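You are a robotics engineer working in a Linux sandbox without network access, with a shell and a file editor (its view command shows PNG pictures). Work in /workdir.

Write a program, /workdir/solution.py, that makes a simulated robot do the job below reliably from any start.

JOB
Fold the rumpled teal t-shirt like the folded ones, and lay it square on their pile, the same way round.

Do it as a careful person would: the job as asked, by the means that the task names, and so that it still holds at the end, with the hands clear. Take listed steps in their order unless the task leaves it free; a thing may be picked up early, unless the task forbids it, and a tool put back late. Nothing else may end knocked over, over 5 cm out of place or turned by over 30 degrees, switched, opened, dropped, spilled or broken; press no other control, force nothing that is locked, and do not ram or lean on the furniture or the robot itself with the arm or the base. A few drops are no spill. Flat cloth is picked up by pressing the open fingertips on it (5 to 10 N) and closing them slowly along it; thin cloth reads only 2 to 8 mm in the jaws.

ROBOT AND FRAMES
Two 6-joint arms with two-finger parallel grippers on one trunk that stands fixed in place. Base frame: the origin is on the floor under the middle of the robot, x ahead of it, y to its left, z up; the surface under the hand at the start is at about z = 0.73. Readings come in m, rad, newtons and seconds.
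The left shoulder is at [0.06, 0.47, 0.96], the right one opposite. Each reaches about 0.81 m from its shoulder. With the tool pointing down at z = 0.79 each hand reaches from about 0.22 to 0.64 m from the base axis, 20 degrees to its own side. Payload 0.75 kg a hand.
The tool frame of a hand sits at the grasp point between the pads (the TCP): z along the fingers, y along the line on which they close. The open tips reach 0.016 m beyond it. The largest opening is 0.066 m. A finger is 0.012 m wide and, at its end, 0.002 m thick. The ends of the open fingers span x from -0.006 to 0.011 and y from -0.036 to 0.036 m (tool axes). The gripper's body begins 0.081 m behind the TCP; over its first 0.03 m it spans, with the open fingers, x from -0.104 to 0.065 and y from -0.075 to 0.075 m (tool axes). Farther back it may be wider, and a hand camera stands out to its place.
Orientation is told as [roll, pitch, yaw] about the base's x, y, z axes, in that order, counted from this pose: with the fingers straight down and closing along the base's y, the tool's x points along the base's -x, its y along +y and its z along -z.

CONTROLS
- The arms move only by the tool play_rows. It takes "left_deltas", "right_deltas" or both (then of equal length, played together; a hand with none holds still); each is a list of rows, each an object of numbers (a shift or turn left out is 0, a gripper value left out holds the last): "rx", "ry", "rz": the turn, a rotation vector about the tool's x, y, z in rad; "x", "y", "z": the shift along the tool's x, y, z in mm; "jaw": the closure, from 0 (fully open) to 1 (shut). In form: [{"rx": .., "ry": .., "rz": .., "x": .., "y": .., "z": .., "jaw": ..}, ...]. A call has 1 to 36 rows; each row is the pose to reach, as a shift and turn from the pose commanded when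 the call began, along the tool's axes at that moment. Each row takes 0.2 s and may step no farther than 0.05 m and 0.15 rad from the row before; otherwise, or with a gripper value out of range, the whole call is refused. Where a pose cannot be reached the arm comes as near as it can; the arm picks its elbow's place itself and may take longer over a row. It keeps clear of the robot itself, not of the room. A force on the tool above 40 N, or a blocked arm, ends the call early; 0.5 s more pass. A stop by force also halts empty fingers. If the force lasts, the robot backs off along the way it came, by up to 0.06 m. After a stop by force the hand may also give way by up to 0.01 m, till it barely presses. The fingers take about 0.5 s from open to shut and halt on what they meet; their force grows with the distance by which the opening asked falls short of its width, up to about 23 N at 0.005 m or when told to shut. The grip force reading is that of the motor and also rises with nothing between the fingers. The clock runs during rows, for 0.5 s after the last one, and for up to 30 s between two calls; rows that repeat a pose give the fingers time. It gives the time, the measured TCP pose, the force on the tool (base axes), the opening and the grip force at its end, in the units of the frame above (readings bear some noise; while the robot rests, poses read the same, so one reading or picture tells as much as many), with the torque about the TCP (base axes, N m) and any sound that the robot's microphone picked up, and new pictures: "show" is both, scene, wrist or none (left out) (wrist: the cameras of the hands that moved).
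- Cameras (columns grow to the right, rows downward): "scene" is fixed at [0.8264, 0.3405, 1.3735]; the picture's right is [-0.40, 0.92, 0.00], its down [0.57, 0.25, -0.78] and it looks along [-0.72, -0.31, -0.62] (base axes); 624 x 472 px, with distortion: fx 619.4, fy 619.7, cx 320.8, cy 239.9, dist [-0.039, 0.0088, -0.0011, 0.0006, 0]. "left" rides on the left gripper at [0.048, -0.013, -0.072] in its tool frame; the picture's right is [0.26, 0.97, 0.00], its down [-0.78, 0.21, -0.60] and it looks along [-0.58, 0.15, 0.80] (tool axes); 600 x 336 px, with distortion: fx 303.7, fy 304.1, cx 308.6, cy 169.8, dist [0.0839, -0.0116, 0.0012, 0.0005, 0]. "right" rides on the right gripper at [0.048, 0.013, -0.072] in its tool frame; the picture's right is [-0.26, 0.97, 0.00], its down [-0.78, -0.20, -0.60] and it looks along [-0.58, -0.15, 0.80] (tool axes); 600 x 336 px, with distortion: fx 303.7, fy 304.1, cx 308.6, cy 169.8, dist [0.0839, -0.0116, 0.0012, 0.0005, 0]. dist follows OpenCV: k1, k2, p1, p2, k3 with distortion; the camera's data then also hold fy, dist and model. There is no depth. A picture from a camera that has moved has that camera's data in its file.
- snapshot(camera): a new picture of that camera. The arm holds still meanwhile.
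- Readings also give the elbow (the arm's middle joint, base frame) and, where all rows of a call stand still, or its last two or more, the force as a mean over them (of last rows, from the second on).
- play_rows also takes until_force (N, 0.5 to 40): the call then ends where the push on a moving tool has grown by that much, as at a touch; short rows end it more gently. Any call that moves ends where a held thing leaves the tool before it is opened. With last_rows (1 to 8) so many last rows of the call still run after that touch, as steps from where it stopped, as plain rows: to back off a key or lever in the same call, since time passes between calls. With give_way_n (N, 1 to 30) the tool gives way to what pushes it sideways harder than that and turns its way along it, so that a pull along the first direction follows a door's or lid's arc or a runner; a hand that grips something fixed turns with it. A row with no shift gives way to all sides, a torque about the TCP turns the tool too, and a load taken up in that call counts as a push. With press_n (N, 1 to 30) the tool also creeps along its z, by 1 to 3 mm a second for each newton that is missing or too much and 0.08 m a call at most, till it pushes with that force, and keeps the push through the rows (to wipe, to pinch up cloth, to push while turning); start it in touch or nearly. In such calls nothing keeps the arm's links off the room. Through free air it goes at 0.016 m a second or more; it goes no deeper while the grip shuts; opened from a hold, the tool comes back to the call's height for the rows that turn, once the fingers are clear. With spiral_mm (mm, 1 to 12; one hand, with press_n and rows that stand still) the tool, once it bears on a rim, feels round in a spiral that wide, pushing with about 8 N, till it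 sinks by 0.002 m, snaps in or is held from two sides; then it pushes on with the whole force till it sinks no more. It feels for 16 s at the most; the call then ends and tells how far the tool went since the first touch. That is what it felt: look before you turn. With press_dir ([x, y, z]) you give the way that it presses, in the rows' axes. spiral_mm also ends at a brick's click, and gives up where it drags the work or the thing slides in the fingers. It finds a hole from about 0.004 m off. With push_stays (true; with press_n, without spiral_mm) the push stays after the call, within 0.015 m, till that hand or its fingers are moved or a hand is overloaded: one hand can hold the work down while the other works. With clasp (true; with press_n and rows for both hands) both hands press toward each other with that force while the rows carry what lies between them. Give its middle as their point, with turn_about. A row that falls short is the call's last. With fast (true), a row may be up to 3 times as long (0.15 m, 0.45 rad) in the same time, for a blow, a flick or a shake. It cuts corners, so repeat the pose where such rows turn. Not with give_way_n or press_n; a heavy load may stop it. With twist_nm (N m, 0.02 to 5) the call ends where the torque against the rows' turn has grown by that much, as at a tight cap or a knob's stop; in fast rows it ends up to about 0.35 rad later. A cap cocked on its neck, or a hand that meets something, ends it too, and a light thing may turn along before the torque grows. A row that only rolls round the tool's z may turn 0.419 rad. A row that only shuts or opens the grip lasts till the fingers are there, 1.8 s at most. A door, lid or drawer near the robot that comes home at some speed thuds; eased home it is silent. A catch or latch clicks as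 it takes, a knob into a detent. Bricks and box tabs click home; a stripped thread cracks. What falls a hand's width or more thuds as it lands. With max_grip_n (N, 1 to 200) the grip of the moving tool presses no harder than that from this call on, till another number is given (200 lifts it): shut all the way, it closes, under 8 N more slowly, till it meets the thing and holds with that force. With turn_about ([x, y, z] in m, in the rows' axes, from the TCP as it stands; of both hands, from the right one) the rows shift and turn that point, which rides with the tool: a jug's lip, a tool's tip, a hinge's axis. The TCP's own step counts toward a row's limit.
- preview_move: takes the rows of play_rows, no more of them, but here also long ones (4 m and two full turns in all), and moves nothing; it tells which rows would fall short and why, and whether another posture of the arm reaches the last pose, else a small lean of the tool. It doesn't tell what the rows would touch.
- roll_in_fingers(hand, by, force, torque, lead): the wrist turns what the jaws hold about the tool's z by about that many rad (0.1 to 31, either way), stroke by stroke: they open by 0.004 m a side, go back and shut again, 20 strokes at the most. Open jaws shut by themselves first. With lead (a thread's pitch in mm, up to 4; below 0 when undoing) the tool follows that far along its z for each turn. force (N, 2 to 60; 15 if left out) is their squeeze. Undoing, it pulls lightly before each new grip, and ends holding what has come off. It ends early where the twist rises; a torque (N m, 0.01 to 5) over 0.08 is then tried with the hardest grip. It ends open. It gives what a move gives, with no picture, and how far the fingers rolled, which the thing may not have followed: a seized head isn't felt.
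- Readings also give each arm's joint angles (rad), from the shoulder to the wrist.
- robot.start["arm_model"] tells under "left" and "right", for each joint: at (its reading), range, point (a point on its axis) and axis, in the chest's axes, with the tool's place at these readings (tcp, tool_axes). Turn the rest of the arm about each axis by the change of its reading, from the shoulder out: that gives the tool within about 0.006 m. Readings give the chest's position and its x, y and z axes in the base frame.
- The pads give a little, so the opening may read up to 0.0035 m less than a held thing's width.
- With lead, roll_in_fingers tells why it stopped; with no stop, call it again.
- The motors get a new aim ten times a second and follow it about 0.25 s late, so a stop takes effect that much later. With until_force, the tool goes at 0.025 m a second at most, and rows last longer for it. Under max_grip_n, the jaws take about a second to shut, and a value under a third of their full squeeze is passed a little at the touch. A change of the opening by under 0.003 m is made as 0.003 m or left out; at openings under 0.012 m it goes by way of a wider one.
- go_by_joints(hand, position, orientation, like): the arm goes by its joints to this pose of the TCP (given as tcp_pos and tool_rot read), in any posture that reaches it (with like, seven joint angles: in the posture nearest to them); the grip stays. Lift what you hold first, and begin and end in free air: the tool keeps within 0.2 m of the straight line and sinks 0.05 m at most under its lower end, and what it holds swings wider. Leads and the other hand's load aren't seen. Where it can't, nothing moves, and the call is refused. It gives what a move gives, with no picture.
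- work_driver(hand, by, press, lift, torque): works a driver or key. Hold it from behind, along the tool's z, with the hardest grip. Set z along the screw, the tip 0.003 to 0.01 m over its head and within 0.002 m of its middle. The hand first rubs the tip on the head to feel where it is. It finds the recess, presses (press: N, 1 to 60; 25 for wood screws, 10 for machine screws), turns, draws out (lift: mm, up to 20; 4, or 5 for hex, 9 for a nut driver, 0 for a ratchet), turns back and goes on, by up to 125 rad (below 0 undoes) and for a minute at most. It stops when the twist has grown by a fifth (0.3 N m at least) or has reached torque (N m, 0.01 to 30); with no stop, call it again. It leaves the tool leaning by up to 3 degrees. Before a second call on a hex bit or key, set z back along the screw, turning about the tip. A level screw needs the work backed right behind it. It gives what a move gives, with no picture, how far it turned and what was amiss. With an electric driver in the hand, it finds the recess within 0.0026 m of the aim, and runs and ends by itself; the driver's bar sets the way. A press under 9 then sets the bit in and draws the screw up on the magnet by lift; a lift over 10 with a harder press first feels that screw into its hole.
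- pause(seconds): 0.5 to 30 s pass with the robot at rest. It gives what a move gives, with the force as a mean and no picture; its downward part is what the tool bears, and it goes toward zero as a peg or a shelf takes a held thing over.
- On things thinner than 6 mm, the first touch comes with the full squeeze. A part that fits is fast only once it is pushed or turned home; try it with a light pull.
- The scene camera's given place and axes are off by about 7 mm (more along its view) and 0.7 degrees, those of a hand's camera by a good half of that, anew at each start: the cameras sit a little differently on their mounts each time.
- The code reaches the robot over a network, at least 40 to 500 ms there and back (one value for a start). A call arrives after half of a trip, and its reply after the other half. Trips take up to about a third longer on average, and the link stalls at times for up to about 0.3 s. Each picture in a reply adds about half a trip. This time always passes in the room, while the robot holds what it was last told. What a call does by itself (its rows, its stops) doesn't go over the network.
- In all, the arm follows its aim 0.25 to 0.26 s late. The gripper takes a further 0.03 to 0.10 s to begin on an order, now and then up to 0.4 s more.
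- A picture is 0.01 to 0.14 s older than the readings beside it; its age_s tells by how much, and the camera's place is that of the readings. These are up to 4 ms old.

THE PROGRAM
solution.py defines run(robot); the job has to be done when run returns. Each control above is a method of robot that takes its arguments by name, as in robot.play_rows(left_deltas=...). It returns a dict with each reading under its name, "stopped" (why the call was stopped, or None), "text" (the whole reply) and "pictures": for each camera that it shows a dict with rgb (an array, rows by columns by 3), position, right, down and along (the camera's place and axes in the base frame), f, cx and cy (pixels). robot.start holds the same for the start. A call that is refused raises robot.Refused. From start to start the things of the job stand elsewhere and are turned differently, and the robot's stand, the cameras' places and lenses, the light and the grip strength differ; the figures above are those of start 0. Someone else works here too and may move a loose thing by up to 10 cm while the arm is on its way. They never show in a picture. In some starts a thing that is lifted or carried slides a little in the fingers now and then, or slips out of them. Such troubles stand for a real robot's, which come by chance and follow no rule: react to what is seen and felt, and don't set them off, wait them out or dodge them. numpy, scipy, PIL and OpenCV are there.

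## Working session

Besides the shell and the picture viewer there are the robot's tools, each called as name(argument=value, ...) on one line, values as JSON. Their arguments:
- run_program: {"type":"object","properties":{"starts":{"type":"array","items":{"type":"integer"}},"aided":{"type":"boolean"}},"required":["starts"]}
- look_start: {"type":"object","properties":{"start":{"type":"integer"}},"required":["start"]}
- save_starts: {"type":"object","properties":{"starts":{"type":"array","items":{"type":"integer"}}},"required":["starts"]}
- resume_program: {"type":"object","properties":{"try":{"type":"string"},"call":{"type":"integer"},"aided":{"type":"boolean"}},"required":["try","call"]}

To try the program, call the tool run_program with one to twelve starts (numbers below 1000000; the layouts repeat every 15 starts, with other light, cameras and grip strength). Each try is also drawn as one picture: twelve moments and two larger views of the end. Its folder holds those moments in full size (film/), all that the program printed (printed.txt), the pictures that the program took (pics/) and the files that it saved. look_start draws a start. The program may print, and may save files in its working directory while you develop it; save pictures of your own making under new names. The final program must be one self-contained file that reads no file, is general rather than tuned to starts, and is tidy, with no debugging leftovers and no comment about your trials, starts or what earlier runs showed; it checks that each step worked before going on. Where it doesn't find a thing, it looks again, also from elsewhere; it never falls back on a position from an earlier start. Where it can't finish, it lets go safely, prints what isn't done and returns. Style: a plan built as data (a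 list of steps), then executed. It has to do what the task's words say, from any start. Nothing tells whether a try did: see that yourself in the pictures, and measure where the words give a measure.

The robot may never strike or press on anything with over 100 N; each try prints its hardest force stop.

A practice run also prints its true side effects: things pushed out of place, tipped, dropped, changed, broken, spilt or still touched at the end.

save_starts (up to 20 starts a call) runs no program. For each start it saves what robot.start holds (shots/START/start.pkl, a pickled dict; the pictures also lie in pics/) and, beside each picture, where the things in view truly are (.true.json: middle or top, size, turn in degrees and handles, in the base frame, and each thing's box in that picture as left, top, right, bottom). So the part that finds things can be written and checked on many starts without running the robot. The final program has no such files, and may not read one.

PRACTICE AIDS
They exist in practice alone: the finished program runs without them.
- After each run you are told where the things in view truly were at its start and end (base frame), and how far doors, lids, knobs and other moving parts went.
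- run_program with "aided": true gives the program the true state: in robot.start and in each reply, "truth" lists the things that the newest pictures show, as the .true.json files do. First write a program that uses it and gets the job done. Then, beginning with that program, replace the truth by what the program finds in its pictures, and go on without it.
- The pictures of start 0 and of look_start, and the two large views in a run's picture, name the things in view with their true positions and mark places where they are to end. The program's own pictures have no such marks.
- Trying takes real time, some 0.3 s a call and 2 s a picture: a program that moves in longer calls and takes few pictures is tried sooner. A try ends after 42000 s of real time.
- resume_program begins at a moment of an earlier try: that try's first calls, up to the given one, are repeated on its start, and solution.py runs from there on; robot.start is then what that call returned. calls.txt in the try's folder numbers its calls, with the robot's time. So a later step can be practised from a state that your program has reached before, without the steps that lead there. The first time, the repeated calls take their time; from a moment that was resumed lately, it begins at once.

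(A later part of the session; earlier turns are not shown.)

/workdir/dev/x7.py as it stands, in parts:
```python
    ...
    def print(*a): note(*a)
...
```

```bash
cd /workdir; ls; wc -l src/*.py; diff -r src src_s13 | head -150; ls runs 2>/dev/null | tail -5
```

```text
__pycache__
dev
mont.py
pics
runs
shots
solution.py
src
src_old
src_s1
src_s10
src_s11
src_s12
src_s13
src_s14
src_s2
src_s3
src_s4
src_s5
src_s6
src_s7
src_s8
src_s9
start0
viz
   284 src/p1_arm.py
   267 src/p2_view.py
   326 src/p3_find.py
   357 src/p4_plan.py
   737 src/p5_job.py
  1971 total
diff -r src/p5_job.py src_s13/p5_job.py
84c84
<         self.on_pile = self.tucked = self.patted = self.pile_moved = self.drawn = self.warned = False
---
>         self.on_pile = self.tucked = self.patted = self.pile_moved = self.warned = False
121c121
<         for offset, enough in ((0, 20), ((-0.02, 0.03, -0.01, 0.15, 0.05, -0.05), 10)):
---
>         for offset in (0, (-0.02, 0.03, -0.01, 0.15, 0.05, -0.05)):
125c125
<             table = find_table(views) if len(calibrate(self.arms, views)) >= enough else None
---
>             table = find_table(views) if len(calibrate(self.arms, views)) >= 10 else None
135,140c135,137
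<     def measure_pile(self, near, collar=None):
<         """Find the pile and its board close to a point, with the collar roughly this way if that is known.
< 
<         The pile is found by its orange shirt, or by the teal one once that covers it.
<         """
<         views = []
---
>     def measure_pile(self, near):
>         """Find the pile and its board close to a point: by its orange shirt, or by the teal one once that covers it."""
>         views, collar = [], self.pile and self.pile.collar
143c140
<             pile = self.pile_under_shirt(views, collar) if self.on_pile else find_pile(views, near, collar)
---
>             pile = self.pile_under_shirt(views) if self.on_pile else find_pile(views, near, collar)
159c156
<     def pile_under_shirt(self, views, collar):
---
>     def pile_under_shirt(self, views):
161c158
<         package = cloth.folded(collar) if cloth.whole else None
---
>         package = cloth.folded(self.pile.collar) if cloth.whole else None
233c230
<         return not (self.on_pile or self.drawn) and self.pinch_effort(*self.cloth.tips(0.024), LOOSE) < 20
---
>         return not self.on_pile and self.is_pile_home() and self.pinch_effort(*self.cloth.tips(0.024), LOOSE) < 20
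236c233
<         return not (self.on_pile or self.drawn) and self.cloth.area > SPREAD_AREA
---
>         return not self.on_pile and self.is_pile_home() and self.cloth.area > SPREAD_AREA
396c393
<         if self.drawn and not self.on_pile:
---
>         if not (self.on_pile or self.is_pile_home()):
610c607
<     def next_slide(self, goal, gain, cloth):
---
>     def next_slide(self, goal, gain=0.0, cloth=()):
643,644c640
<         cloth = self.cloth.outline[::8] if self.cloth.area and not self.on_pile else ()
<         return self.next_slide(goal, 0 if self.is_pile_home() else 12, cloth)
---
>         return self.next_slide(goal, cloth=self.cloth.outline[::8] if self.cloth.area and not self.on_pile else ())
655c651
<         self.pile_moved = self.drawn = True
---
>         self.pile_moved = True
662c658
<         self.measure_pile(slide.board.middle, slide.board.collar)
---
>         self.measure_pile(slide.board.middle)
667c663
<         self.measure_pile(self.pile.middle, self.pile.collar)
---
>         self.measure_pile(self.pile.middle)
677d672
<         self.drawn, self.shunned = False, []
049_start235
049_start239
049_start240
049_start246
049_start253
```

```bash
cd /workdir; cat src/p5_job.py
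```

```text
# ---------------------------------------------------------------- the job

def mirrored(*points):
    return np.r_[points, np.conj(points)]


STRING = Drape(0.0, [(0.5, 0.53), (0.36, 0.39), (0.04, 0.06), (0.0, 0.025)],
               mirrored(0.02j, 0.25 + 0.07j, 0.48 + 0.03j))
SHAKE = Drape(0.44, [(0.34, 0.33), (0.29, 0.22), (0.0, 0.025)], mirrored(0.22j, 0.27 + 0.17j))
FLATTEN = Drape(0.29, [(0.16, 0.48), (0.36, 0.47), (0.36, 0.47), (0.33, 0.35), (0.04, 0.05), (0.0, 0.02)],
                mirrored(-0.025 + 0.16j, 0.33 + 0.19j, 0.44 + 0.1j))
# The rows for each leg of FLATTEN: it swings the shirt out beyond the hands' reach before it is drawn flat.
FLING = (2, 2, 1, 9, 2)
HALVE = Drape(None, [(0.24, 0.255), (0.03, 0.05), (0.0, 0.025)],
              mirrored(-0.025 + 0.11j, 0.135j, 0.1 + 0.145j, 0.2 + 0.11j))
HALF_OUTLINE = mirrored(-0.02, -0.02 + 0.08j, -0.02 + 0.16j, 0.06 + 0.195j, 0.12 + 0.22j,
                        0.15 + 0.18j, 0.18 + 0.14j, 0.215 + 0.06j, 0.21)
STACK = Drape(None, [(0.28, 0.295), (0.14, 0.15), (0.04, 0.05), (0.0, 0.022)], None, 0.25)
TUCK = Drape(None, [(0.108, 0.155), (0.108, 0.155), (0.04, 0.05), (0.0, 0.022)], None, 0.06)

# How cloth is pinched: the opening, how far below the surface the fingertips are sent, and the least
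# that the jaws read when they hold enough layers.
Grip = namedtuple("Grip", "opening depth thickness")
TIP_GRIP, HEM_GRIP = Grip(0.04, -0.001, 0.001), Grip(0.035, 0.004, 0.001)
SIDE_GRIP, STACK_GRIP, TUCK_GRIP = Grip(0.042, 0.006, 0.0024), Grip(0.054, 0.008, 0.0042), Grip(0.043, 0.005, 0.0024)
FOLD_GRIP = Grip(0.054, -0.005, 0.0048)

# Counted outward from the pile's side: the line at which the first side is taken, with the shirt in the middle, and
# where it is let go; the same for the second side, which is taken where it lies. The first fold rolls inward then.
STACK_TAKE, STACK_LEAVE, TUCK_TAKE, TUCK_LEAVE = -0.022, 0.001, -0.043, -0.013
# How far from its ends the halved shirt is taken, the span that results, and how much shorter the side folds make it.
END_INSET, FOLD_SPAN, SHRINKAGE = 0.022, 0.162, 0.01
# The folds draw the shirt's collar in and bulge at its other end, so it is set down this far toward the
# pile's collar and turned by this angle.
STACK_AHEAD, STACK_SKEW = 0.014, 0.03
# The rounded edges of a shirt on the pile make it look this much smaller all round.
ROUNDING = 0.006
# The least area that the shirt covers when it is spread out, and when it lies in a single layer.
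SPREAD_AREA, FLAT_AREA = 0.055, 0.095
# The most that is allowed for errors of sight when the folded shirt is judged.
SLACK = 0.01
HEM_INSET, FOLD_STRETCH, LONGEST_SPAN, MOST_EFFORT = 0.001, 0.009, 0.5, 45
# A hand that presses down slides away from its shoulder by this share of the way that it is held back.
SPLAY = 0.6
TAUT_FORCE, SLIDE_EFFORT, MOST_SLIDES = 14, 10, 12
# How far the pile may be turned while the shirt is folded onto it.
SLANTS = np.radians(np.arange(-60, 76, 15))


def shifted(poses, shift):
    return {arm: Pose(pose.position + shift, pose.axes) for arm, pose in poses.items()}


def parted(poses, shift):
    """The left hand shifted this way and the right hand the other."""
    return {arm: Pose(pose.position + at(arm.side * shift, 0.0), pose.axes) for arm, pose in poses.items()}


def slipped(arms):
    return "the shirt slipped out" if any(arm.width < 0.0008 for arm in arms) else None


def crush(clearance):
    """Grows from 0 as cloth lies closer to the board than this."""
    return excess((0.024 - clearance) / 0.007) + excess((0.052 - clearance) / 0.035)


def ring(middle, radius):
    return middle + radius * np.exp(0.25j * np.pi * np.arange(8))


class Job:
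    """What the robot knows of the table, and the steps and tests that PLAN is made of."""

    def __init__(self, robot):
        self.body = Body(robot)
        self.arms = self.body.arms
        self.samples = {}
        self.table = self.pile = self.home = self.board = self.board_home = None
        self.cloth = self.hem = self.front = self.half = self.package = None
        self.tops, self.shunned, self.fetched = [], [], []
        self.on_pile = self.tucked = self.patted = self.pile_moved = self.drawn = self.warned = False
        self.loose = self.slack = 0
        self.widest = SHAKE.span

    # -------------------------------------------------------- looking

    def travel(self, poses, opening, show=None):
        """Bring hands to these poses through free air; one that is idle, or might meet the other, rests first."""
        gaps = [gap({arm: by_joints(arm, arm.goal, pose, share) for arm, pose in poses.items()})
                for share in np.linspace(0, 1, 9)]
        close = min(gaps) < min(0.2, gaps[0], gaps[-1])
        rests = {arm: posture(arm, *OVERVIEWS[-1]) for arm in self.arms if close or arm not in poses}
        rests = {arm: rest for arm, rest in rests.items() if rows_needed(arm.goal, rest) > 0.5}
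        stopped = (rests and self.body.move(Way(rests), between=by_joints)
                   or self.body.move(Way(poses, opening), Way(poses), between=by_joints, show=show))
        if stopped:
            raise Setback(stopped)

    def view_from(self, poses):
        self.travel(poses, JAW_SPAN, "wrist")
        views = self.body.views()
        self.samples.update((view.arm, view) for view in views)
        return views

    def views_from(self, postures):
        return [view for numbers in postures
                for view in self.view_from({arm: posture(arm, *numbers) for arm in self.arms})]

    def close_views(self, points, z, count, earlier=()):
        arm, views = min(self.arms, key=lambda arm: abs(flat(arm.shoulder) - points.mean())), list(earlier)
        for _ in range(count):
            views += self.view_from({arm: vantage(self.samples[arm], points, z, views)})
        return views

    def survey(self):
        """Calibrate the arms and find the table and the pile; a second round looks from other places."""
        views = []
        for offset, enough in ((0, 20), ((-0.02, 0.03, -0.01, 0.15, 0.05, -0.05), 10)):
            views += self.views_from(np.add(SURVEY, offset))
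            for arm in self.arms:
                mask_fingers(arm, views)
            table = find_table(views) if len(calibrate(self.arms, views)) >= enough else None
            near = None if table is None else spot_pile(views, table)
            if near is not None:
                for arm in self.arms:
                    arm.walls = far_edges(table)
                self.measure_pile(near)
                self.table = table
                return
        raise Setback("the table or the pile cannot be made out")

    def measure_pile(self, near, collar=None):
        """Find the pile and its board close to a point, with the collar roughly this way if that is known.

        The pile is found by its orange shirt, or by the teal one once that covers it.
        """
        views = []
        for radius in (0.14, 0.19, 0.24):
            views = self.close_views(ring(near, radius), TABLE_Z + 0.06, 2 if views else 3, views)
            pile = self.pile_under_shirt(views, collar) if self.on_pile else find_pile(views, near, collar)
            if pile:
                guess = (carried(self.board, self.pile, pile) if self.board
                         else pile._replace(width=BOARD_WIDTH, length=BOARD_LENGTH))
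                board = find_board(views, guess)
                self.pile, self.board = pile, board or guess
                if board:
                    break
        if not pile:
            raise Setback("the pile cannot be made out")
        if not self.on_pile:
            self.tops.append(pile.top)
            self.pile = pile._replace(top=np.median(self.tops))
        if not (self.pile_moved or self.on_pile):
            self.home, self.board_home = self.pile, self.board

    def pile_under_shirt(self, views, collar):
        cloth = Cloth(views, self.table, self.cloth.z)
        package = cloth.folded(collar) if cloth.whole else None
        if package is None:
            return None
        pile = carried(self.pile, self.package, package)
        self.cloth, self.package = cloth, package
        return pile

    def look(self):
        """Find the shirt and work out how it lies."""
        if self.table is None:
            self.survey()
        self.hem = self.front = self.half = self.package = None
        if self.on_pile:
            self.look_on_pile()
        if not self.on_pile:
            self.look_on_table()

    def look_on_pile(self):
        views = []
        for radius in (0.16, 0.21):
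            views = self.close_views(ring(self.pile.middle, radius), self.pile.top, 2 if views else 3, views)
            self.cloth = Cloth(views, self.table, self.pile.top + 0.018)
            if self.cloth.whole and self.cloth.emblem is not None:
                break
        board = self.tucked and self.loose and find_board(views, self.board)
        if board and abs(board.middle - self.board.middle) > 0.007:
            self.pile, self.board = carried(self.pile, self.board, board), board
        self.on_pile = self.cloth.area > 0 and (self.cloth.inside(ring(self.pile.middle, 0.06)) > 0).any()
        self.package = self.cloth.folded(self.pile.collar) if self.on_pile else None

    def look_on_table(self):
        views = []
        for postures in (OVERVIEWS, [numbers for numbers in SURVEY if numbers not in OVERVIEWS]):
            views += self.views_from(postures)
            self.cloth = Cloth(views, self.table)
            if self.cloth.whole:
                break
        if self.cloth.area < SPREAD_AREA:
            self.cloth = Cloth(views, self.table, TABLE_Z + 0.02)
        elif self.cloth.area < FLAT_AREA:
            self.half = Cloth(views, self.table, TABLE_Z + 0.01).front(SHIRT_LENGTH / 2 + 0.01)
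        if self.cloth.firm.sum() * CLOTH_GRID.cell ** 2 < 0.004:
            raise Setback("the shirt cannot be found on the table")
        if self.is_spread():
            self.hem, self.front = self.cloth.hem(), self.cloth.front(SHIRT_LENGTH)

    def room(self):
        """How far each cell of ROOM_GRID lies inside the table's edge and clear of the pile and its way home."""
        off_boards = [beyond(board, ROOM_GRID.points) - 0.025 for board in self.lane(self.home) + [self.board]]
        off_walls = [-0.03 - wall.beyond(ROOM_GRID.points) for wall in self.body.left.walls]
        return np.min([self.table] + off_boards + off_walls, 0)

    # -------------------------------------------------------- tests

    @property
    def width(self):
        return self.pile.width + 2 * ROUNDING

    @property
    def length(self):
        return self.pile.length + 2 * ROUNDING

    @property
    def fold_line(self):
        """How far from its middle the shirt's first side is folded."""
        return self.width / 2 + STACK_TAKE

    def is_pile_home(self):
        return all(abs(now.middle - home.middle) < 0.033 and abs(np.angle(now.collar / home.collar)) < 0.3
                   for now, home in ((self.pile, self.home), (self.board, self.board_home)))

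    def is_at_hand(self):
        return not (self.on_pile or self.drawn) and self.pinch_effort(*self.cloth.tips(0.024), LOOSE) < 20

    def is_spread(self):
        return not (self.on_pile or self.drawn) and self.cloth.area > SPREAD_AREA

    def shows_hem(self):
        return self.hem is not None

    def lies_face_up(self):
        return self.front is not None

    def is_halved(self):
        half = self.half
        return (half is not None and abs(half.length - SHRINKAGE - self.length) < 0.02 and half.bow < 0.012
                and ((half.cloth.outline - half.neck) / half.way).real.max() < 0.018)

    def print_miss(self):
        """How far the print lies from its place on the pile: toward the collar + i * toward the pile's left."""
        return (self.cloth.emblem - self.pile.middle) / self.pile.collar - (self.length / 2 - NECK_TO_PRINT)

    def corner_misses(self):
        """The same for the folded shirt's corners, those of the collar's end first."""
        wanted = self.pile._replace(width=self.width, length=self.length)
        return (corners_of(self.package) - corners_of(wanted)) / self.pile.collar

    def fault(self):
        """By how much the folded shirt fails the worst of its measures: size, edges, and what sticks out."""
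        package, misses = self.package, self.corner_misses()
        return max(abs(package.width - self.width) - 0.021, abs(package.length - self.length) - 0.025,
                   np.abs(misses.imag).max() - 0.026, np.abs(misses.real).max() - 0.029,
                   beyond(package, self.cloth.outline).max() - 0.015)

    def is_on_top(self):
        """Whether the shirt lies on the pile, within reach of both hands, with the print about in its place."""
        return self.on_pile and self.loose and self.cloth.emblem is not None and abs(self.print_miss()) < 0.08

    def is_ready_to_stack(self):
        return self.is_on_top() or (self.is_halved() and self.next_draw() is None)

    def is_half_stacked(self):
        """Whether the shirt lies on the pile with one side folded under and the print still over toward that side."""
        if not self.is_on_top():
            return False
        miss, collar = self.print_miss(), self.pile.collar
        folded = self.cloth.reach(self.cloth.emblem + collar * np.linspace(-0.04, 0.08, 13), -1j * self.loose * collar)
        return (abs(miss.real) < 0.05 and -self.loose * miss.imag > (0.02 if self.tucked else -0.01)
                and np.abs(folded - self.fold_line).max() < 0.045)

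    def is_stacked(self):
        """Whether the shirt lies folded and square on the pile; a slight fault is let be where it is hard to mend."""
        if self.package is None or not self.tucked:
            return False
        fault = self.fault()
        if not self.loose:
            return fault < 1.6 * SLACK
        return (self.is_on_top() and abs(self.print_miss()) < 0.04
                and (fault < self.slack or (fault < SLACK and self.stack_move().effort > MOST_EFFORT / 2)))

    def is_patted(self):
        return self.patted and self.is_stacked()

    def is_done(self):
        return self.is_patted() and self.is_pile_home()

    # -------------------------------------------------------- handling cloth

    def approach(self, poses, opening, height, show=None):
        """Come down to this height above the poses, and note how far off the hands come to rest."""
        self.travel(shifted(poses, 0.14 * UP), opening)
        stopped = self.body.move(Way(shifted(poses, height * UP), rows=4), show=show)
        if stopped or not all([arm.settle() for arm in poses]):
            raise Setback("the hands cannot get at the shirt")

    def pinch(self, move, grip):
        """Press the open fingertips on the cloth and close them along it; a hand that gets too little goes deeper."""
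        if move.effort > MOST_EFFORT:
            raise OutOfReach("the hands cannot do that from here")
< truncated lines 310-478 >
...by the fold line of one side, is laid on a pile.

        `hand` is 1 if the left hand has the collar's end, else -1. The shirt is laid so far to that side
        that the other fold line comes to lie where it can be pinched.
        """
        middle = pile.middle + pile.collar * (ahead + 1j * side * (self.width / 2 + STACK_LEAVE))
        line = hand * pile.collar * np.exp(1j * side * STACK_SKEW)
        return drape_holds(STACK._replace(span=span + FOLD_STRETCH), middle, line, side * hand, pile.top)

    def tuck_holds(self, pile, side, hand, span, ahead=0.0):
        """The holds with which the side that hangs over a pile's edge is folded under."""
        middle = pile.middle + pile.collar * (ahead + 1j * side * (self.width / 2 + TUCK_LEAVE))
        return drape_holds(TUCK._replace(span=span + FOLD_STRETCH), middle, hand * pile.collar, side * hand, pile.top)

    def key_holds(self, pile):
        """The first and last holds of both folds onto a pile, for each first side and hand that may be used."""
        return {(side, hand): self.tuck_holds(pile, -side, hand, FOLD_SPAN)[::-3]
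                + self.stack_holds(pile, side, hand, FOLD_SPAN)[::3] for side in (1, -1) for hand in (1, -1)}

    def stack_efforts(self, pile):
        return {key: effort(self.arms, holds, ALOFT, pile) for key, holds in self.key_holds(pile).items()}

    def onward(self, place, goals, costs):
        """How hard it is to draw the pile to each goal and fold a halved shirt onto it there.

        `place` gives the points of one or more such shirts on the table, `costs` are the goals' stack_efforts.
        """
        way, efforts = place(1) - place(0), []
        for (side, hand), cost in costs.items():
            pinch = Hold(place(0.1 + 1j * side * self.fold_line), TABLE_Z, hand * way, FOLD_SPAN)
            efforts.append(np.add.outer(effort(self.arms, [pinch], WRY), cost)
                           + 0.5 * swing_between(np.asarray(pinch.line)[..., None], hand * goals.collar) ** 2)
        outline = np.array([place(point) for point in HALF_OUTLINE])[..., None]
        clearance = reduce(np.minimum, (beyond(board, point) for board in self.lane(goals) for point in outline))
        return np.min(efforts, 0) + crush(clearance) + 12 * slide_length(self.pile, goals, self.rim_side)

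    def stack_move(self):
        pile, half, moves = self.pile, self.half, []
        for side in [-self.loose] if self.on_pile else (1, -1):
            if self.on_pile:
                way, floor = pile.collar, pile.top
                middle = self.cloth.emblem + way * (NECK_TO_PRINT - self.length / 2)
                ends = self.cloth.fold_ends(way, side, END_INSET)
            else:
                way, floor = half.way, TABLE_Z
                middle = half.place(half.length / 2)
                ends = half.cloth.ends(way, side * self.fold_line, END_INSET)
            for hand, pinch in zip((-1, 1), pinches(*ends, floor)):
                ahead = ((pinch.middle - middle) / way).real + STACK_AHEAD
                holds = self.stack_holds(pile, side, hand, pinch.span, ahead)
                move = plan_move(self.arms, lifting(pinch, holds[0], STACK.clear), holds, pile=pile)
                afterwards = effort(self.arms, self.tuck_holds(pile, -side, hand, pinch.span)[::-1], ALOFT, pile)
                moves.append(move._replace(drawback=afterwards + crossing(pinch)))
        return cheapest(moves)

    def stack(self):
        """Lift the halved shirt by one side's fold line and draw it onto the pile, so that this side folds under.

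        A shirt that lies badly on the pile is lifted by the same fold again; the other side then falls open.
        """
        move = self.stack_move()
        self.slack = min(self.slack + self.tucked * SLACK / 3, SLACK)
        self.pinch(move, FOLD_GRIP if self.on_pile else STACK_GRIP)
        self.on_pile, self.tucked, self.patted = True, False, False
        self.loose = -np.sign(((move.holds[-1].middle - self.pile.middle) / self.pile.collar).imag)
        self.carry(move)

    def tuck(self):
        """Lift the side that hangs over the pile's edge by its fold line and lay it down folded under.

        The fingertips keep off the pile's rounded edges, by which they would push its top shirt about.
        """
        pile, side, moves = self.pile, self.loose, []
        emblem = (self.cloth.emblem - pile.middle) / pile.collar
        offset = min(self.width / 2 + 0.003, self.width / 2 + TUCK_TAKE - side * emblem.imag)
        ends = (self.cloth.ends(pile.collar, side * offset, END_INSET) - pile.middle) / pile.collar
        ends = np.clip(ends.real, 0.026 - self.length / 2, self.length / 2 - 0.036) + 1j * ends.imag
        ahead = ends.real.mean() + np.clip(self.length / 2 - NECK_TO_PRINT + 0.004 - emblem.real, -0.015, 0.015)
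        for hand, pinch in zip((-1, 1), pinches(*pile.middle + pile.collar * ends, pile.top)):
            holds = self.tuck_holds(pile, side, hand, pinch.span, ahead)
            moves.append(plan_move(self.arms, lifting(pinch, holds[0], TUCK.clear), holds, pile=pile))
        move = cheapest(moves)
        self.pinch(move, TUCK_GRIP)
        self.tucked = True
        self.carry(move)

    def pat(self):
        """Press down the two corners at which the folds lie thickest, with whichever hand gets there more easily."""
        self.patted, self.slack, z = True, max(self.slack, SLACK / 2), self.pile.top + 0.006
        inner = self.package._replace(width=self.package.width - 0.06, length=self.package.length - 0.05)
        for point in corners_of(inner)[2:]:
            move = cheapest(plan_move([arm], [Hold(point, z, line)], [Hold(point, z + 0.09, line)], LOOSE, self.pile)
                            for arm in self.arms for line in self.pile.collar * np.array([1, 1j]))
            if move.effort < MOST_EFFORT / 2:
                poses = move.poses[0]
                self.approach(poses, 0.02, 0.055)
                self.body.move(Way(poses, rows=5), Way(poses, rows=3))
                self.body.move(Way(shifted(poses, 0.04 * UP), rows=4), Way(shifted(poses, 0.14 * UP)))

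    # -------------------------------------------------------- steps with the pile

    @cached_property
    def rim_side(self):
        """The side of the pile that faces the middle of the table."""
        return np.sign(((ROOM_GRID.points[self.table > 0].mean() - self.home.middle) / self.home.collar).imag)

    @cached_property
    def rim_reach(self):
        return RimReach(self.arms)

    @cached_property
    def stations(self):
        """Places at which both hands can fold a shirt onto the pile, and their stack_efforts: for each way
        that the pile may be turned, those nearest to its home."""
        home, cells = self.home, ROOM_GRID.points[::5, ::5][self.table[::5, ::5] > self.home.length / 2 + 0.01]
        middles, collars = np.meshgrid(cells, home.collar * np.exp(1j * SLANTS))
        goals = home._replace(middle=middles, collar=collars)
        far = np.min([stretch(self.arms, holds) for holds in self.key_holds(goals).values()], 0)
        rows, nearest = np.arange(len(SLANTS))[:, None], np.argsort(excess(far - 4) + np.abs(cells - home.middle))
        goals = some(goals, (nearest[:, :60] + rows * len(cells)).ravel())
        costs = self.stack_efforts(goals._replace(middle=goals.middle + 0.01 * unit(home.middle - goals.middle)))
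        merits = np.min(list(costs.values()), 0) + 150 * np.abs(goals.middle - home.middle)
        best = (np.argsort(merits.reshape(-1, 60))[:, :20] + rows * 60).ravel()
        return some(goals, best), {key: cost[best] for key, cost in costs.items()}

    def lane(self, goal):
        """The places that the board passes as it takes the pile to a goal."""
        board, goal = self.board, carried(self.board, self.pile, goal)
        return [goal._replace(middle=goal.middle + share * (board.middle - goal.middle),
                              collar=goal.collar * (board.collar / goal.collar) ** share)
                for share in (0, 0.2, 0.4, 0.7)]

    def next_slide(self, goal, gain, cloth):
        """The slide that takes the board on toward a goal, keeping it on the table and off these points of cloth,
        and the hand's move for it; None if the board is close enough."""
        def hindrance(boards, points):
            clearance = reduce(np.minimum, (beyond(boards, point) for point in cloth), np.inf)
            extent = np.abs(boards.collar.real) * BOARD_LENGTH + np.abs(boards.collar.imag) * BOARD_WIDTH
            return (excess((brink - ROOM_GRID.sample(self.table, boards.middle)) / 0.01) + crush(clearance)
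                    + excess((STAND_FRONT + 0.055 + extent / 2 - boards.middle.real) / 0.01)
                    + excess((0.02 - ROOM_GRID.sample(self.table, points)) / 0.02).sum(0)
                    + sum(4 * np.exp(-np.abs((points[0] - first) / 0.03) ** 2 - np.abs((points[1] - last) / 0.1) ** 2)
                          for first, last in self.shunned))

        brink, options = min(0.11, ROOM_GRID.sample(self.table, self.board_home.middle)), []
        search = partial(first_slide, self.rim_reach, self.board, goal, gain, self.rim_side, hindrance)
        for slide in islice(iter(search, None), 5):
            options.append((slide, cheapest(poking(arm, slide) for arm in self.arms)))
            if options[-1][1].effort < SLIDE_EFFORT:
                break
            self.shunned.append(slide.points)
        return min(options, key=lambda option: option[1].effort, default=None)

    def next_draw(self):
        """The slide toward the best station for the halved shirt; None if the pile lies about as well already."""
        goals, costs = self.stations
        efforts = self.onward(self.half.place, goals, costs)
        gain = self.onward(self.half.place, self.pile, self.stack_efforts(self.pile)).min() - efforts.min()
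        goal = carried(self.board, self.pile, some(goals, efforts.argmin()))
        return self.next_slide(goal, gain / 2, self.cloth.outline[::8]) if gain > 2 else None

    def next_return(self):
        """The slide toward home; if the shirts have shifted on the board, each makes up for half of that."""
        home, under = self.board_home, carried(self.board, self.pile, self.home)
        goal = home._replace(middle=(home.middle + under.middle) / 2, collar=unit(home.collar + under.collar))
        cloth = self.cloth.outline[::8] if self.cloth.area and not self.on_pile else ()
        return self.next_slide(goal, 0 if self.is_pile_home() else 12, cloth)

    def slide(self, slide, move):
        """Press a fingertip down and take the board along; a slide that hardly moves it is shunned from then on."""
        body, start, touch, (above, first, last, away) = self.body, self.board, slide.touch, move.poses
        arm, aside = next(iter(first)), at(-0.015 * slide.inwards[0], 0.0)
        self.travel(above, 0.0)
        if (body.move(Way(shifted(first, aside + 0.012 * UP), rows=10), Way(shifted(first, 0.5 * aside + 0.008 * UP)))
                or not arm.settle() or body.move(Way(shifted(first, 0.005 * UP)), Way(first))):
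            self.shunned.append(slide.points)
            raise Setback("the hand cannot get at the board")
        self.pile_moved = self.drawn = True
        body.move(Way(first, rows=8), Way(last, rows=int(abs(slide.points[1] - slide.points[0]) / touch.step) + 1),
                  press_n=touch.force, press_dir=(-arm.command.axes[2]).tolist())
        rest = {arm: arm.pose()}
        away = shifted(rest, away[arm].position - last[arm].position)
        body.move(Way(shifted(away, -0.09 * UP)), Way(shifted(away, 0.03 * UP)), Way(away, rows=2))
        arm.stay()
        self.measure_pile(slide.board.middle, slide.board.collar)
        if slide_length(start, self.board, self.rim_side) < 0.25 * slide_length(start, slide.board, self.rim_side):
            self.shunned.append(slide.points)

    def move_pile(self, next_slide):
        self.measure_pile(self.pile.middle, self.pile.collar)
        for slide in islice(iter(next_slide, None), MOST_SLIDES):
            self.slide(*slide)

    def draw_pile(self):
        self.move_pile(self.next_draw)

    def return_pile(self):
        self.loose = 0
        self.move_pile(self.next_return)
        self.drawn, self.shunned = False, []


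# ---------------------------------------------------------------- the plan

# A step is skipped when its result, or that of a later one, shows. After so many tries it gives way to an earlier one.
Step = namedtuple("Step", "name act done tries")

PLAN = [
    Step("bring the shirt within reach of both hands", Job.fetch, Job.is_at_hand, np.inf),
    Step("string it out if nothing else helped", Job.string_out, Job.is_spread, 3),
    Step("shake it by other corners if the first pair did not help", Job.turn_out, Job.is_at_hand, 2),
    Step("shake it out until its hem shows", Job.shake_out, Job.shows_hem, 1),
    Step("lay it flat and face up", Job.lay_flat, Job.lies_face_up, 3),
    Step("fold it in half", Job.halve, Job.is_halved, 2),
    Step("draw the pile within reach of both hands", Job.draw_pile, Job.is_ready_to_stack, 4),
    Step("lay it on the pile with one side folded under", Job.stack, Job.is_half_stacked, 3),
    Step("fold the other side under", Job.tuck, Job.is_stacked, 3),
    Step("pat it flat", Job.pat, Job.is_patted, np.inf),
    Step("slide the pile back to its place", Job.return_pile, Job.is_done, np.inf),
]
MOST_STEPS, MOST_LOOKS = 40, 3


def execute(job, plan):
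    """Look, then take the step after the furthest one whose result shows; returns the steps that are left."""
    left, tries, looks = plan, np.zeros(len(plan)), 0
    for _ in range(MOST_STEPS):
        number, looks = 0, looks + 1
        if looks > MOST_LOOKS:
            break
        try:
            job.look()
            looks = 0
            ready = [0] + [k + 1 for k, step in enumerate(plan) if step.done(job)]
            left = plan[ready[-1]:]
            if not left:
                break
            number = max((k for k in ready if tries[k] < plan[k].tries), default=0)
            print(plan[number].name)
            plan[number].act(job)
            tries[number] += 1
            tries[number + 1:] = 0
        except (Setback, job.body.robot.Refused) as setback:
            print(f"  setback: {setback}")
            tries[number] += np.inf if isinstance(setback, OutOfReach) else 0.5
            job.withdraw()
    return left


def run(robot):
    job = Job(robot)
    left = execute(job, PLAN)
    try:
        if left and job.pile_moved and not job.is_pile_home():
            job.return_pile()
        job.travel({arm: posture(arm, *OVERVIEWS[-1]) for arm in job.arms}, JAW_SPAN)
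    except (Setback, robot.Refused) as setback:
        print(f"  setback: {setback}")
        job.withdraw()
    print("Not done: " + "; ".join(step.name for step in left) if left else "Done: the shirt lies folded on the pile.")
```

```bash
cd /workdir; sed -n 305,480p src/p5_job.py
```

```text
    def pinch(self, move, grip):
        """Press the open fingertips on the cloth and close them along it; a hand that gets too little goes deeper."""
        if move.effort > MOST_EFFORT:
            raise OutOfReach("the hands cannot do that from here")
        body, spots = self.body, [flat(tip_of(arm, move.holds[0])) for arm in move.poses[0]]
        poses = {arm: Pose(pose.position + 0.008 * abs(pose.axes[2, 0]) * UP, pose.axes)
                 for arm, pose in move.poses[0].items()}
        self.approach(poses, grip.opening, 0.035, "wrist")
        self.warned = not (self.on_pile or self.warned) and self.cloth.has_moved(body.views(), spots)
        if self.warned:
            raise Setback("the shirt seems to have been moved")
        lacking = poses
        for depth in grip.depth + np.array([0.0, 0.004, 0.008]):
            splay = SPLAY * (depth + 0.003)
            down = {arm: Pose(pose.position + at(splay * unit(flat(arm.shoulder - pose.position)), -depth), pose.axes)
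                    for arm, pose in lacking.items()}
            stopped = body.move(Way(shifted(lacking, 0.008 * UP), grip.opening),
                                Way(down, rows=2), Way(down), Way(down, 0.0))
            if stopped or any(arm.width > 0.6 * grip.opening for arm in lacking):
                body.move(Way({arm: arm.goal for arm in lacking}, 0.0))
            lacking = {arm: lacking[arm] for arm in lacking if not grip.thickness <= arm.width < 0.6 * grip.opening}
            if not lacking:
                return
        if not all(0.001 <= arm.width < 0.6 * grip.opening for arm in lacking):
            raise Setback("a pinch came up empty")

    def let_go(self, arms, away=0j):
        """Open the hands where they are, then take them up."""
        poses = {arm: arm.goal for arm in arms}
        if self.body.move(Way(poses, 0.03), Way(shifted(poses, at(away, 0.025)), rows=2),
                          Way(shifted(poses, at(away, 0.14)))):
            self.body.move(Way({arm: Pose(arm.goal.position + 0.1 * UP, arm.goal.axes) for arm in arms}, 0.03))

    def withdraw(self):
        """Open and raise whichever hand is down at the table."""
        low = [arm for arm in self.arms if arm.pose().position[2] < TABLE_Z + 0.13]
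        if low:
            self.let_go(low)

    def pull_taut(self, poses, line, most):
        """Part the hands until the cloth between them pulls; returns how far each went."""
        self.body.move(Way(parted(poses, 0.015 * line), rows=2))
        self.body.move(Way(parted(poses, most * line)), until_force=TAUT_FORCE)
        return line * np.mean([arm.side * (flat(arm.goal.position - poses[arm].position) / line).real for arm in poses])

    def put_back(self, poses):
        """Go back along a lift that was cut short, and let go where it began."""
        reached = np.argmin([sum(rows_needed(arm.goal, pose) for arm, pose in stop.items()) for stop in poses])
        self.body.move(*map(Way, poses[1:reached][::-1]), Way(shifted(poses[0], 0.02 * UP)))
        self.let_go(poses[0])

    def carry(self, move, spread=0.0, fling=None):
        """Lift the pinched cloth, lay it down and let go. While it hangs, it may be spread by up to so much."""
        poses, last = move.poses, move.holds[-1]
        stopped = self.body.move(*map(Way, poses[1:move.hang + 1])) or slipped(poses[0])
        if stopped:
            self.put_back(poses[:move.hang + 1])
            raise Setback(stopped)
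        if spread > 0.03:
            gained = self.pull_taut(poses[move.hang], last.line, spread / 2)
            poses = [parted(stop, gained) for stop in poses]
        laying = poses[move.hang + 1:]
        if fling:
            stopped = self.body.move(*(Way(stop, rows=rows) for stop, rows in zip(laying, fling)), fast=True)
        else:
            stopped = self.body.move(*map(Way, laying))
        if stopped:
            self.body.move(Way(poses[-1]))
        lost = slipped(poses[0])
        self.let_go(poses[0], 0.015 * unit(last.middle - move.holds[-2].middle))
        if lost:
            raise Setback(lost)

    def perform(self, move, grip, **manner):
        self.pinch(move, grip)
        self.carry(move, **manner)

    def pinch_effort(self, first, second, leans=ROUGH):
        return np.min([effort(self.arms, [hold], leans) for hold in pinches(first, second)], 0)

    def takes(self, first, second, leans=FINE):
        """The ways of pinching two points that are not much harder than the easiest."""
        holds = pinches(first, second)
        efforts = [effort(self.arms, [hold], leans) for hold in holds]
        return [hold for hold, own in zip(holds, efforts) if own < min(efforts) + 4]

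    # -------------------------------------------------------- steps with the shirt

    def fetch(self):
        """Drag the shirt to where both hands can take it: by one end if it can be, and not twice by the same spot."""
        if self.drawn and not self.on_pile:
            return self.return_pile()
        places = ROOM_GRID.points[::6, ::6][self.room()[::6, ::6] > 0.05]
        tips, floor = ([self.pile.middle] * 2, self.pile.top) if self.on_pile else (self.cloth.tips(0.024), TABLE_Z)
        moves = []
        for arm in self.arms:
            for spot in tips + [self.cloth.nearest(flat(arm.shoulder) + 0.3, 0.025)] * (not self.on_pile):
                other = max(tips, key=lambda tip: abs(tip - spot))
                apart = np.abs(other - places)
                costs = (self.pinch_effort(places, places + unit(other - places) * np.clip(apart, 0.3, SHAKE.span))
                         + excess((0.38 - apart) / 0.03) + 5 * np.abs(places - spot))
                best = np.argmin(costs + excess((np.abs(places - flat(arm.shoulder)) - 0.64) / 0.02))
                holds = [Hold(spot + share * (places[best] - spot), z, unit(places[best] - spot))
                         for share, z in ((0, floor), (0.1, floor + 0.08), (0.5, floor + 0.12), (1, TABLE_Z + 0.025))]
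                repeats = sum(abs(spot - old) < 0.02 for old in self.fetched)
                drawback = min(costs[best], 20) + 12 * (spot not in tips) + 12 * repeats
                moves.append(plan_move([arm], holds[:2], holds[2:], LOOSE)._replace(drawback=drawback))
        move = cheapest(moves)
        self.fetched.append(move.holds[0].middle)
        self.perform(move, TIP_GRIP)

    def string_out(self):
        """Hang the shirt by one end and lay it out in a line, then by the end that hung lowest."""
        def afterwards(place):
            return self.pinch_effort(place(0.02), place(0.46))

        held = self.cloth.middle
        for again in (False, True):
            if again:
                self.look()
            tip = max(self.cloth.tips(0.018), key=lambda tip: abs(tip - held))
            arm = min(self.arms, key=lambda arm: abs(tip - flat(arm.shoulder)))
            move = cheapest(plan_drape([arm], self.room(), Hold(tip, TABLE_Z, 1j), STRING, trail, afterwards, LOOSE)
                            for trail in (1, -1))
            self.perform(move, TIP_GRIP)
            held = move.holds[-1].middle
        self.widest = LONGEST_SPAN

    def shake(self, first, second, drape, widest):
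        """Lift the shirt by two spots, pull it taut and lay it down again."""
        def afterwards(place):
            return self.pinch_effort(place(0.25 + 0.145j), place(0.25 - 0.145j))

        drape = drape._replace(span=max(abs(first - second), 0.28))
        move = cheapest(plan_drape(self.arms, self.room(), pinch, drape, 1, afterwards, LOOSE)
                        for pinch in self.takes(first, second, LOOSE))
        self.perform(move, TIP_GRIP, spread=widest - drape.span)

    def turn_out(self):
        """Shake the shirt by another pair of corners, and so high that what lies folded under falls out."""
        self.shake(*self.cloth.other_tips(0.024), SHAKE._replace(way=[(0.34, 0.43)] + SHAKE.way), SHAKE.span)

    def shake_out(self):
        self.shake(*self.cloth.tips(0.024), SHAKE, self.widest)

    def lay_flat(self):
        """Lift the shirt by the corners of its hem and lay it down with the print on top."""
        def afterwards(place):
            return self.pinch_effort(place(0.2 + 0.145j), place(0.2 - 0.145j))

        way, emblem = unit(self.hem[-1] - self.hem[0]), self.cloth.emblem
        first, last = self.hem[0] + way * (0.014 + 1j * HEM_INSET), self.hem[-1] + way * (-0.014 + 1j * HEM_INSET)
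        face_up = (emblem is not None and ((emblem - first) / way).imag > 0.18
                   and self.cloth.reach(emblem, 1j * way) > 0.08)
        trail = -1 if face_up else 1
        move = cheapest(plan_drape(self.arms, self.room(), pinch, FLATTEN, trail * np.sign((pinch.line / way).real),
                                   afterwards) for pinch in self.takes(first, last))
        self.perform(move, HEM_GRIP, fling=FLING)

    def halve(self):
        """Lift the shirt across its middle and lay it down on its lower half, clear of the pile's way."""
        def afterwards(place):
            return self.onward(place, *self.stations).min(-1)

        front = self.front
        sides = (front.place(front.length - self.length + 1j * side * (front.half_width(side) - 0.014))
                 for side in (1, -1))
        self.perform(cheapest(plan_drape(self.arms, self.room(), pinch, HALVE._replace(span=pinch.span + FOLD_STRETCH),
                                         np.sign((1j * front.way / pinch.line).real), afterwards)
                              for pinch in self.takes(*sides)), SIDE_GRIP)

    def stack_holds(self, pile, side, hand, span, ahead=0.0):
        """The holds with which a halved shirt, taken by the fold line of one side, is laid on a pile.

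        `hand` is 1 if the left hand has the collar's end, else -1. The shirt is laid so far to that side
```

```bash
cd /workdir; cat dev/mk.sh; cat dev/y.py; cat dev/q2.sh; cat dev/q1.py
```

```text
#!/bin/bash
cd /workdir; cat src/p*.py dev/wrap.py "${@/#/dev/}" > solution.py
RESTORE = False; LIMIT = 130
def true_state(robot):
    tr = {x['name']: x for o in robot.log for x in o.get('truth', [])}
    if 'small teal t-shirt' not in tr: return ''
    O, T = tr['folded orange t-shirt'], tr['small teal t-shirt']; m = complex(*O['centre'][:2]); c = np.exp(1j*np.radians(O['yaw']+90))
    loc = lambda p: (complex(*p[:2])-m)/c*1000
    return ' '.join([f'      T ctr {loc(T["centre"]):.0f} top {T["top_z"]} neck {loc(T["neck"]):.0f} C', *[f'{p:.0f}' for p in sorted((loc(p) for p in T['corners']), key=np.angle)], rigid(robot)])
def vary():
    look = Job.look
    def look2(job):
        look(job)
        if job.on_pile: note(true_state(job.body.robot), 'loose', job.loose, 'print', job.cloth.emblem and f'{job.print_miss()*1000:.0f}', *([f'{m:.0f}' for m in job.corner_misses()*1000] + [f'fault {job.fault()*1000:.0f}'] if job.package else []))
    Job.look = look2
    EXTRA()
EXTRA = lambda: None
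cd /workdir
(python dev/q2.py $1 0 6 a > /tmp/a.txt 2>&1 & python dev/q2.py $1 6 6 b > /tmp/b.txt 2>&1; wait); cat /tmp/a.txt /tmp/b.txt; python -c "
import cv2,numpy as np
cv2.imwrite('/workdir/viz/a.png',np.vstack([cv2.imread('/workdir/viz/a.png'),cv2.imread('/workdir/viz/b.png')]))"
# last close wrist pictures of plain runs, cropped round the teal shirt: q1.py PREFIX first count [name]
exec(open('/workdir/dev/f0.py').read())
T=[]
for r in runs(sys.argv[1])[int(sys.argv[2]):][:int(sys.argv[3])]:
    P=sorted(glob.glob(r+'/pics/*.png'))[-3:]
    for f in P:
        im=cv2.imread(f); b,g,rr=np.moveaxis(blur(im,1)+4,-1,0)
        c=outline_of(morph((np.log(rr/g)<-0.22)&(g>45)&(np.log(b/g)<0.1),cv2.MORPH_OPEN,2)); (x,y),rad=cv2.minEnclosingCircle(c); h=rad*1.3
        M=np.array([[130/h,0,130-x*130/h],[0,130/h,130-y*130/h]]); t=cv2.warpAffine(im,M,(260,260),flags=cv2.INTER_CUBIC)
        cv2.putText(t,r.split('start')[1],(5,18),0,0.6,(255,255,255),2); T.append(t)
sheet(T,6,sys.argv[4] if len(sys.argv)>4 else 'a')
```

```bash
cd /workdir; awk 'length>120{print FILENAME": "FNR}' src/p*.py; cat src/p*.py > solution.py; python -c "import ast;ast.parse(open('solution.py').read());import solution;print('ok')"; wc solution.py; grep -n "open(\|np.load\|imread\|truth\|pickle" solution.py
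```

```text
ok
  1971  12958 104187 solution.py
```

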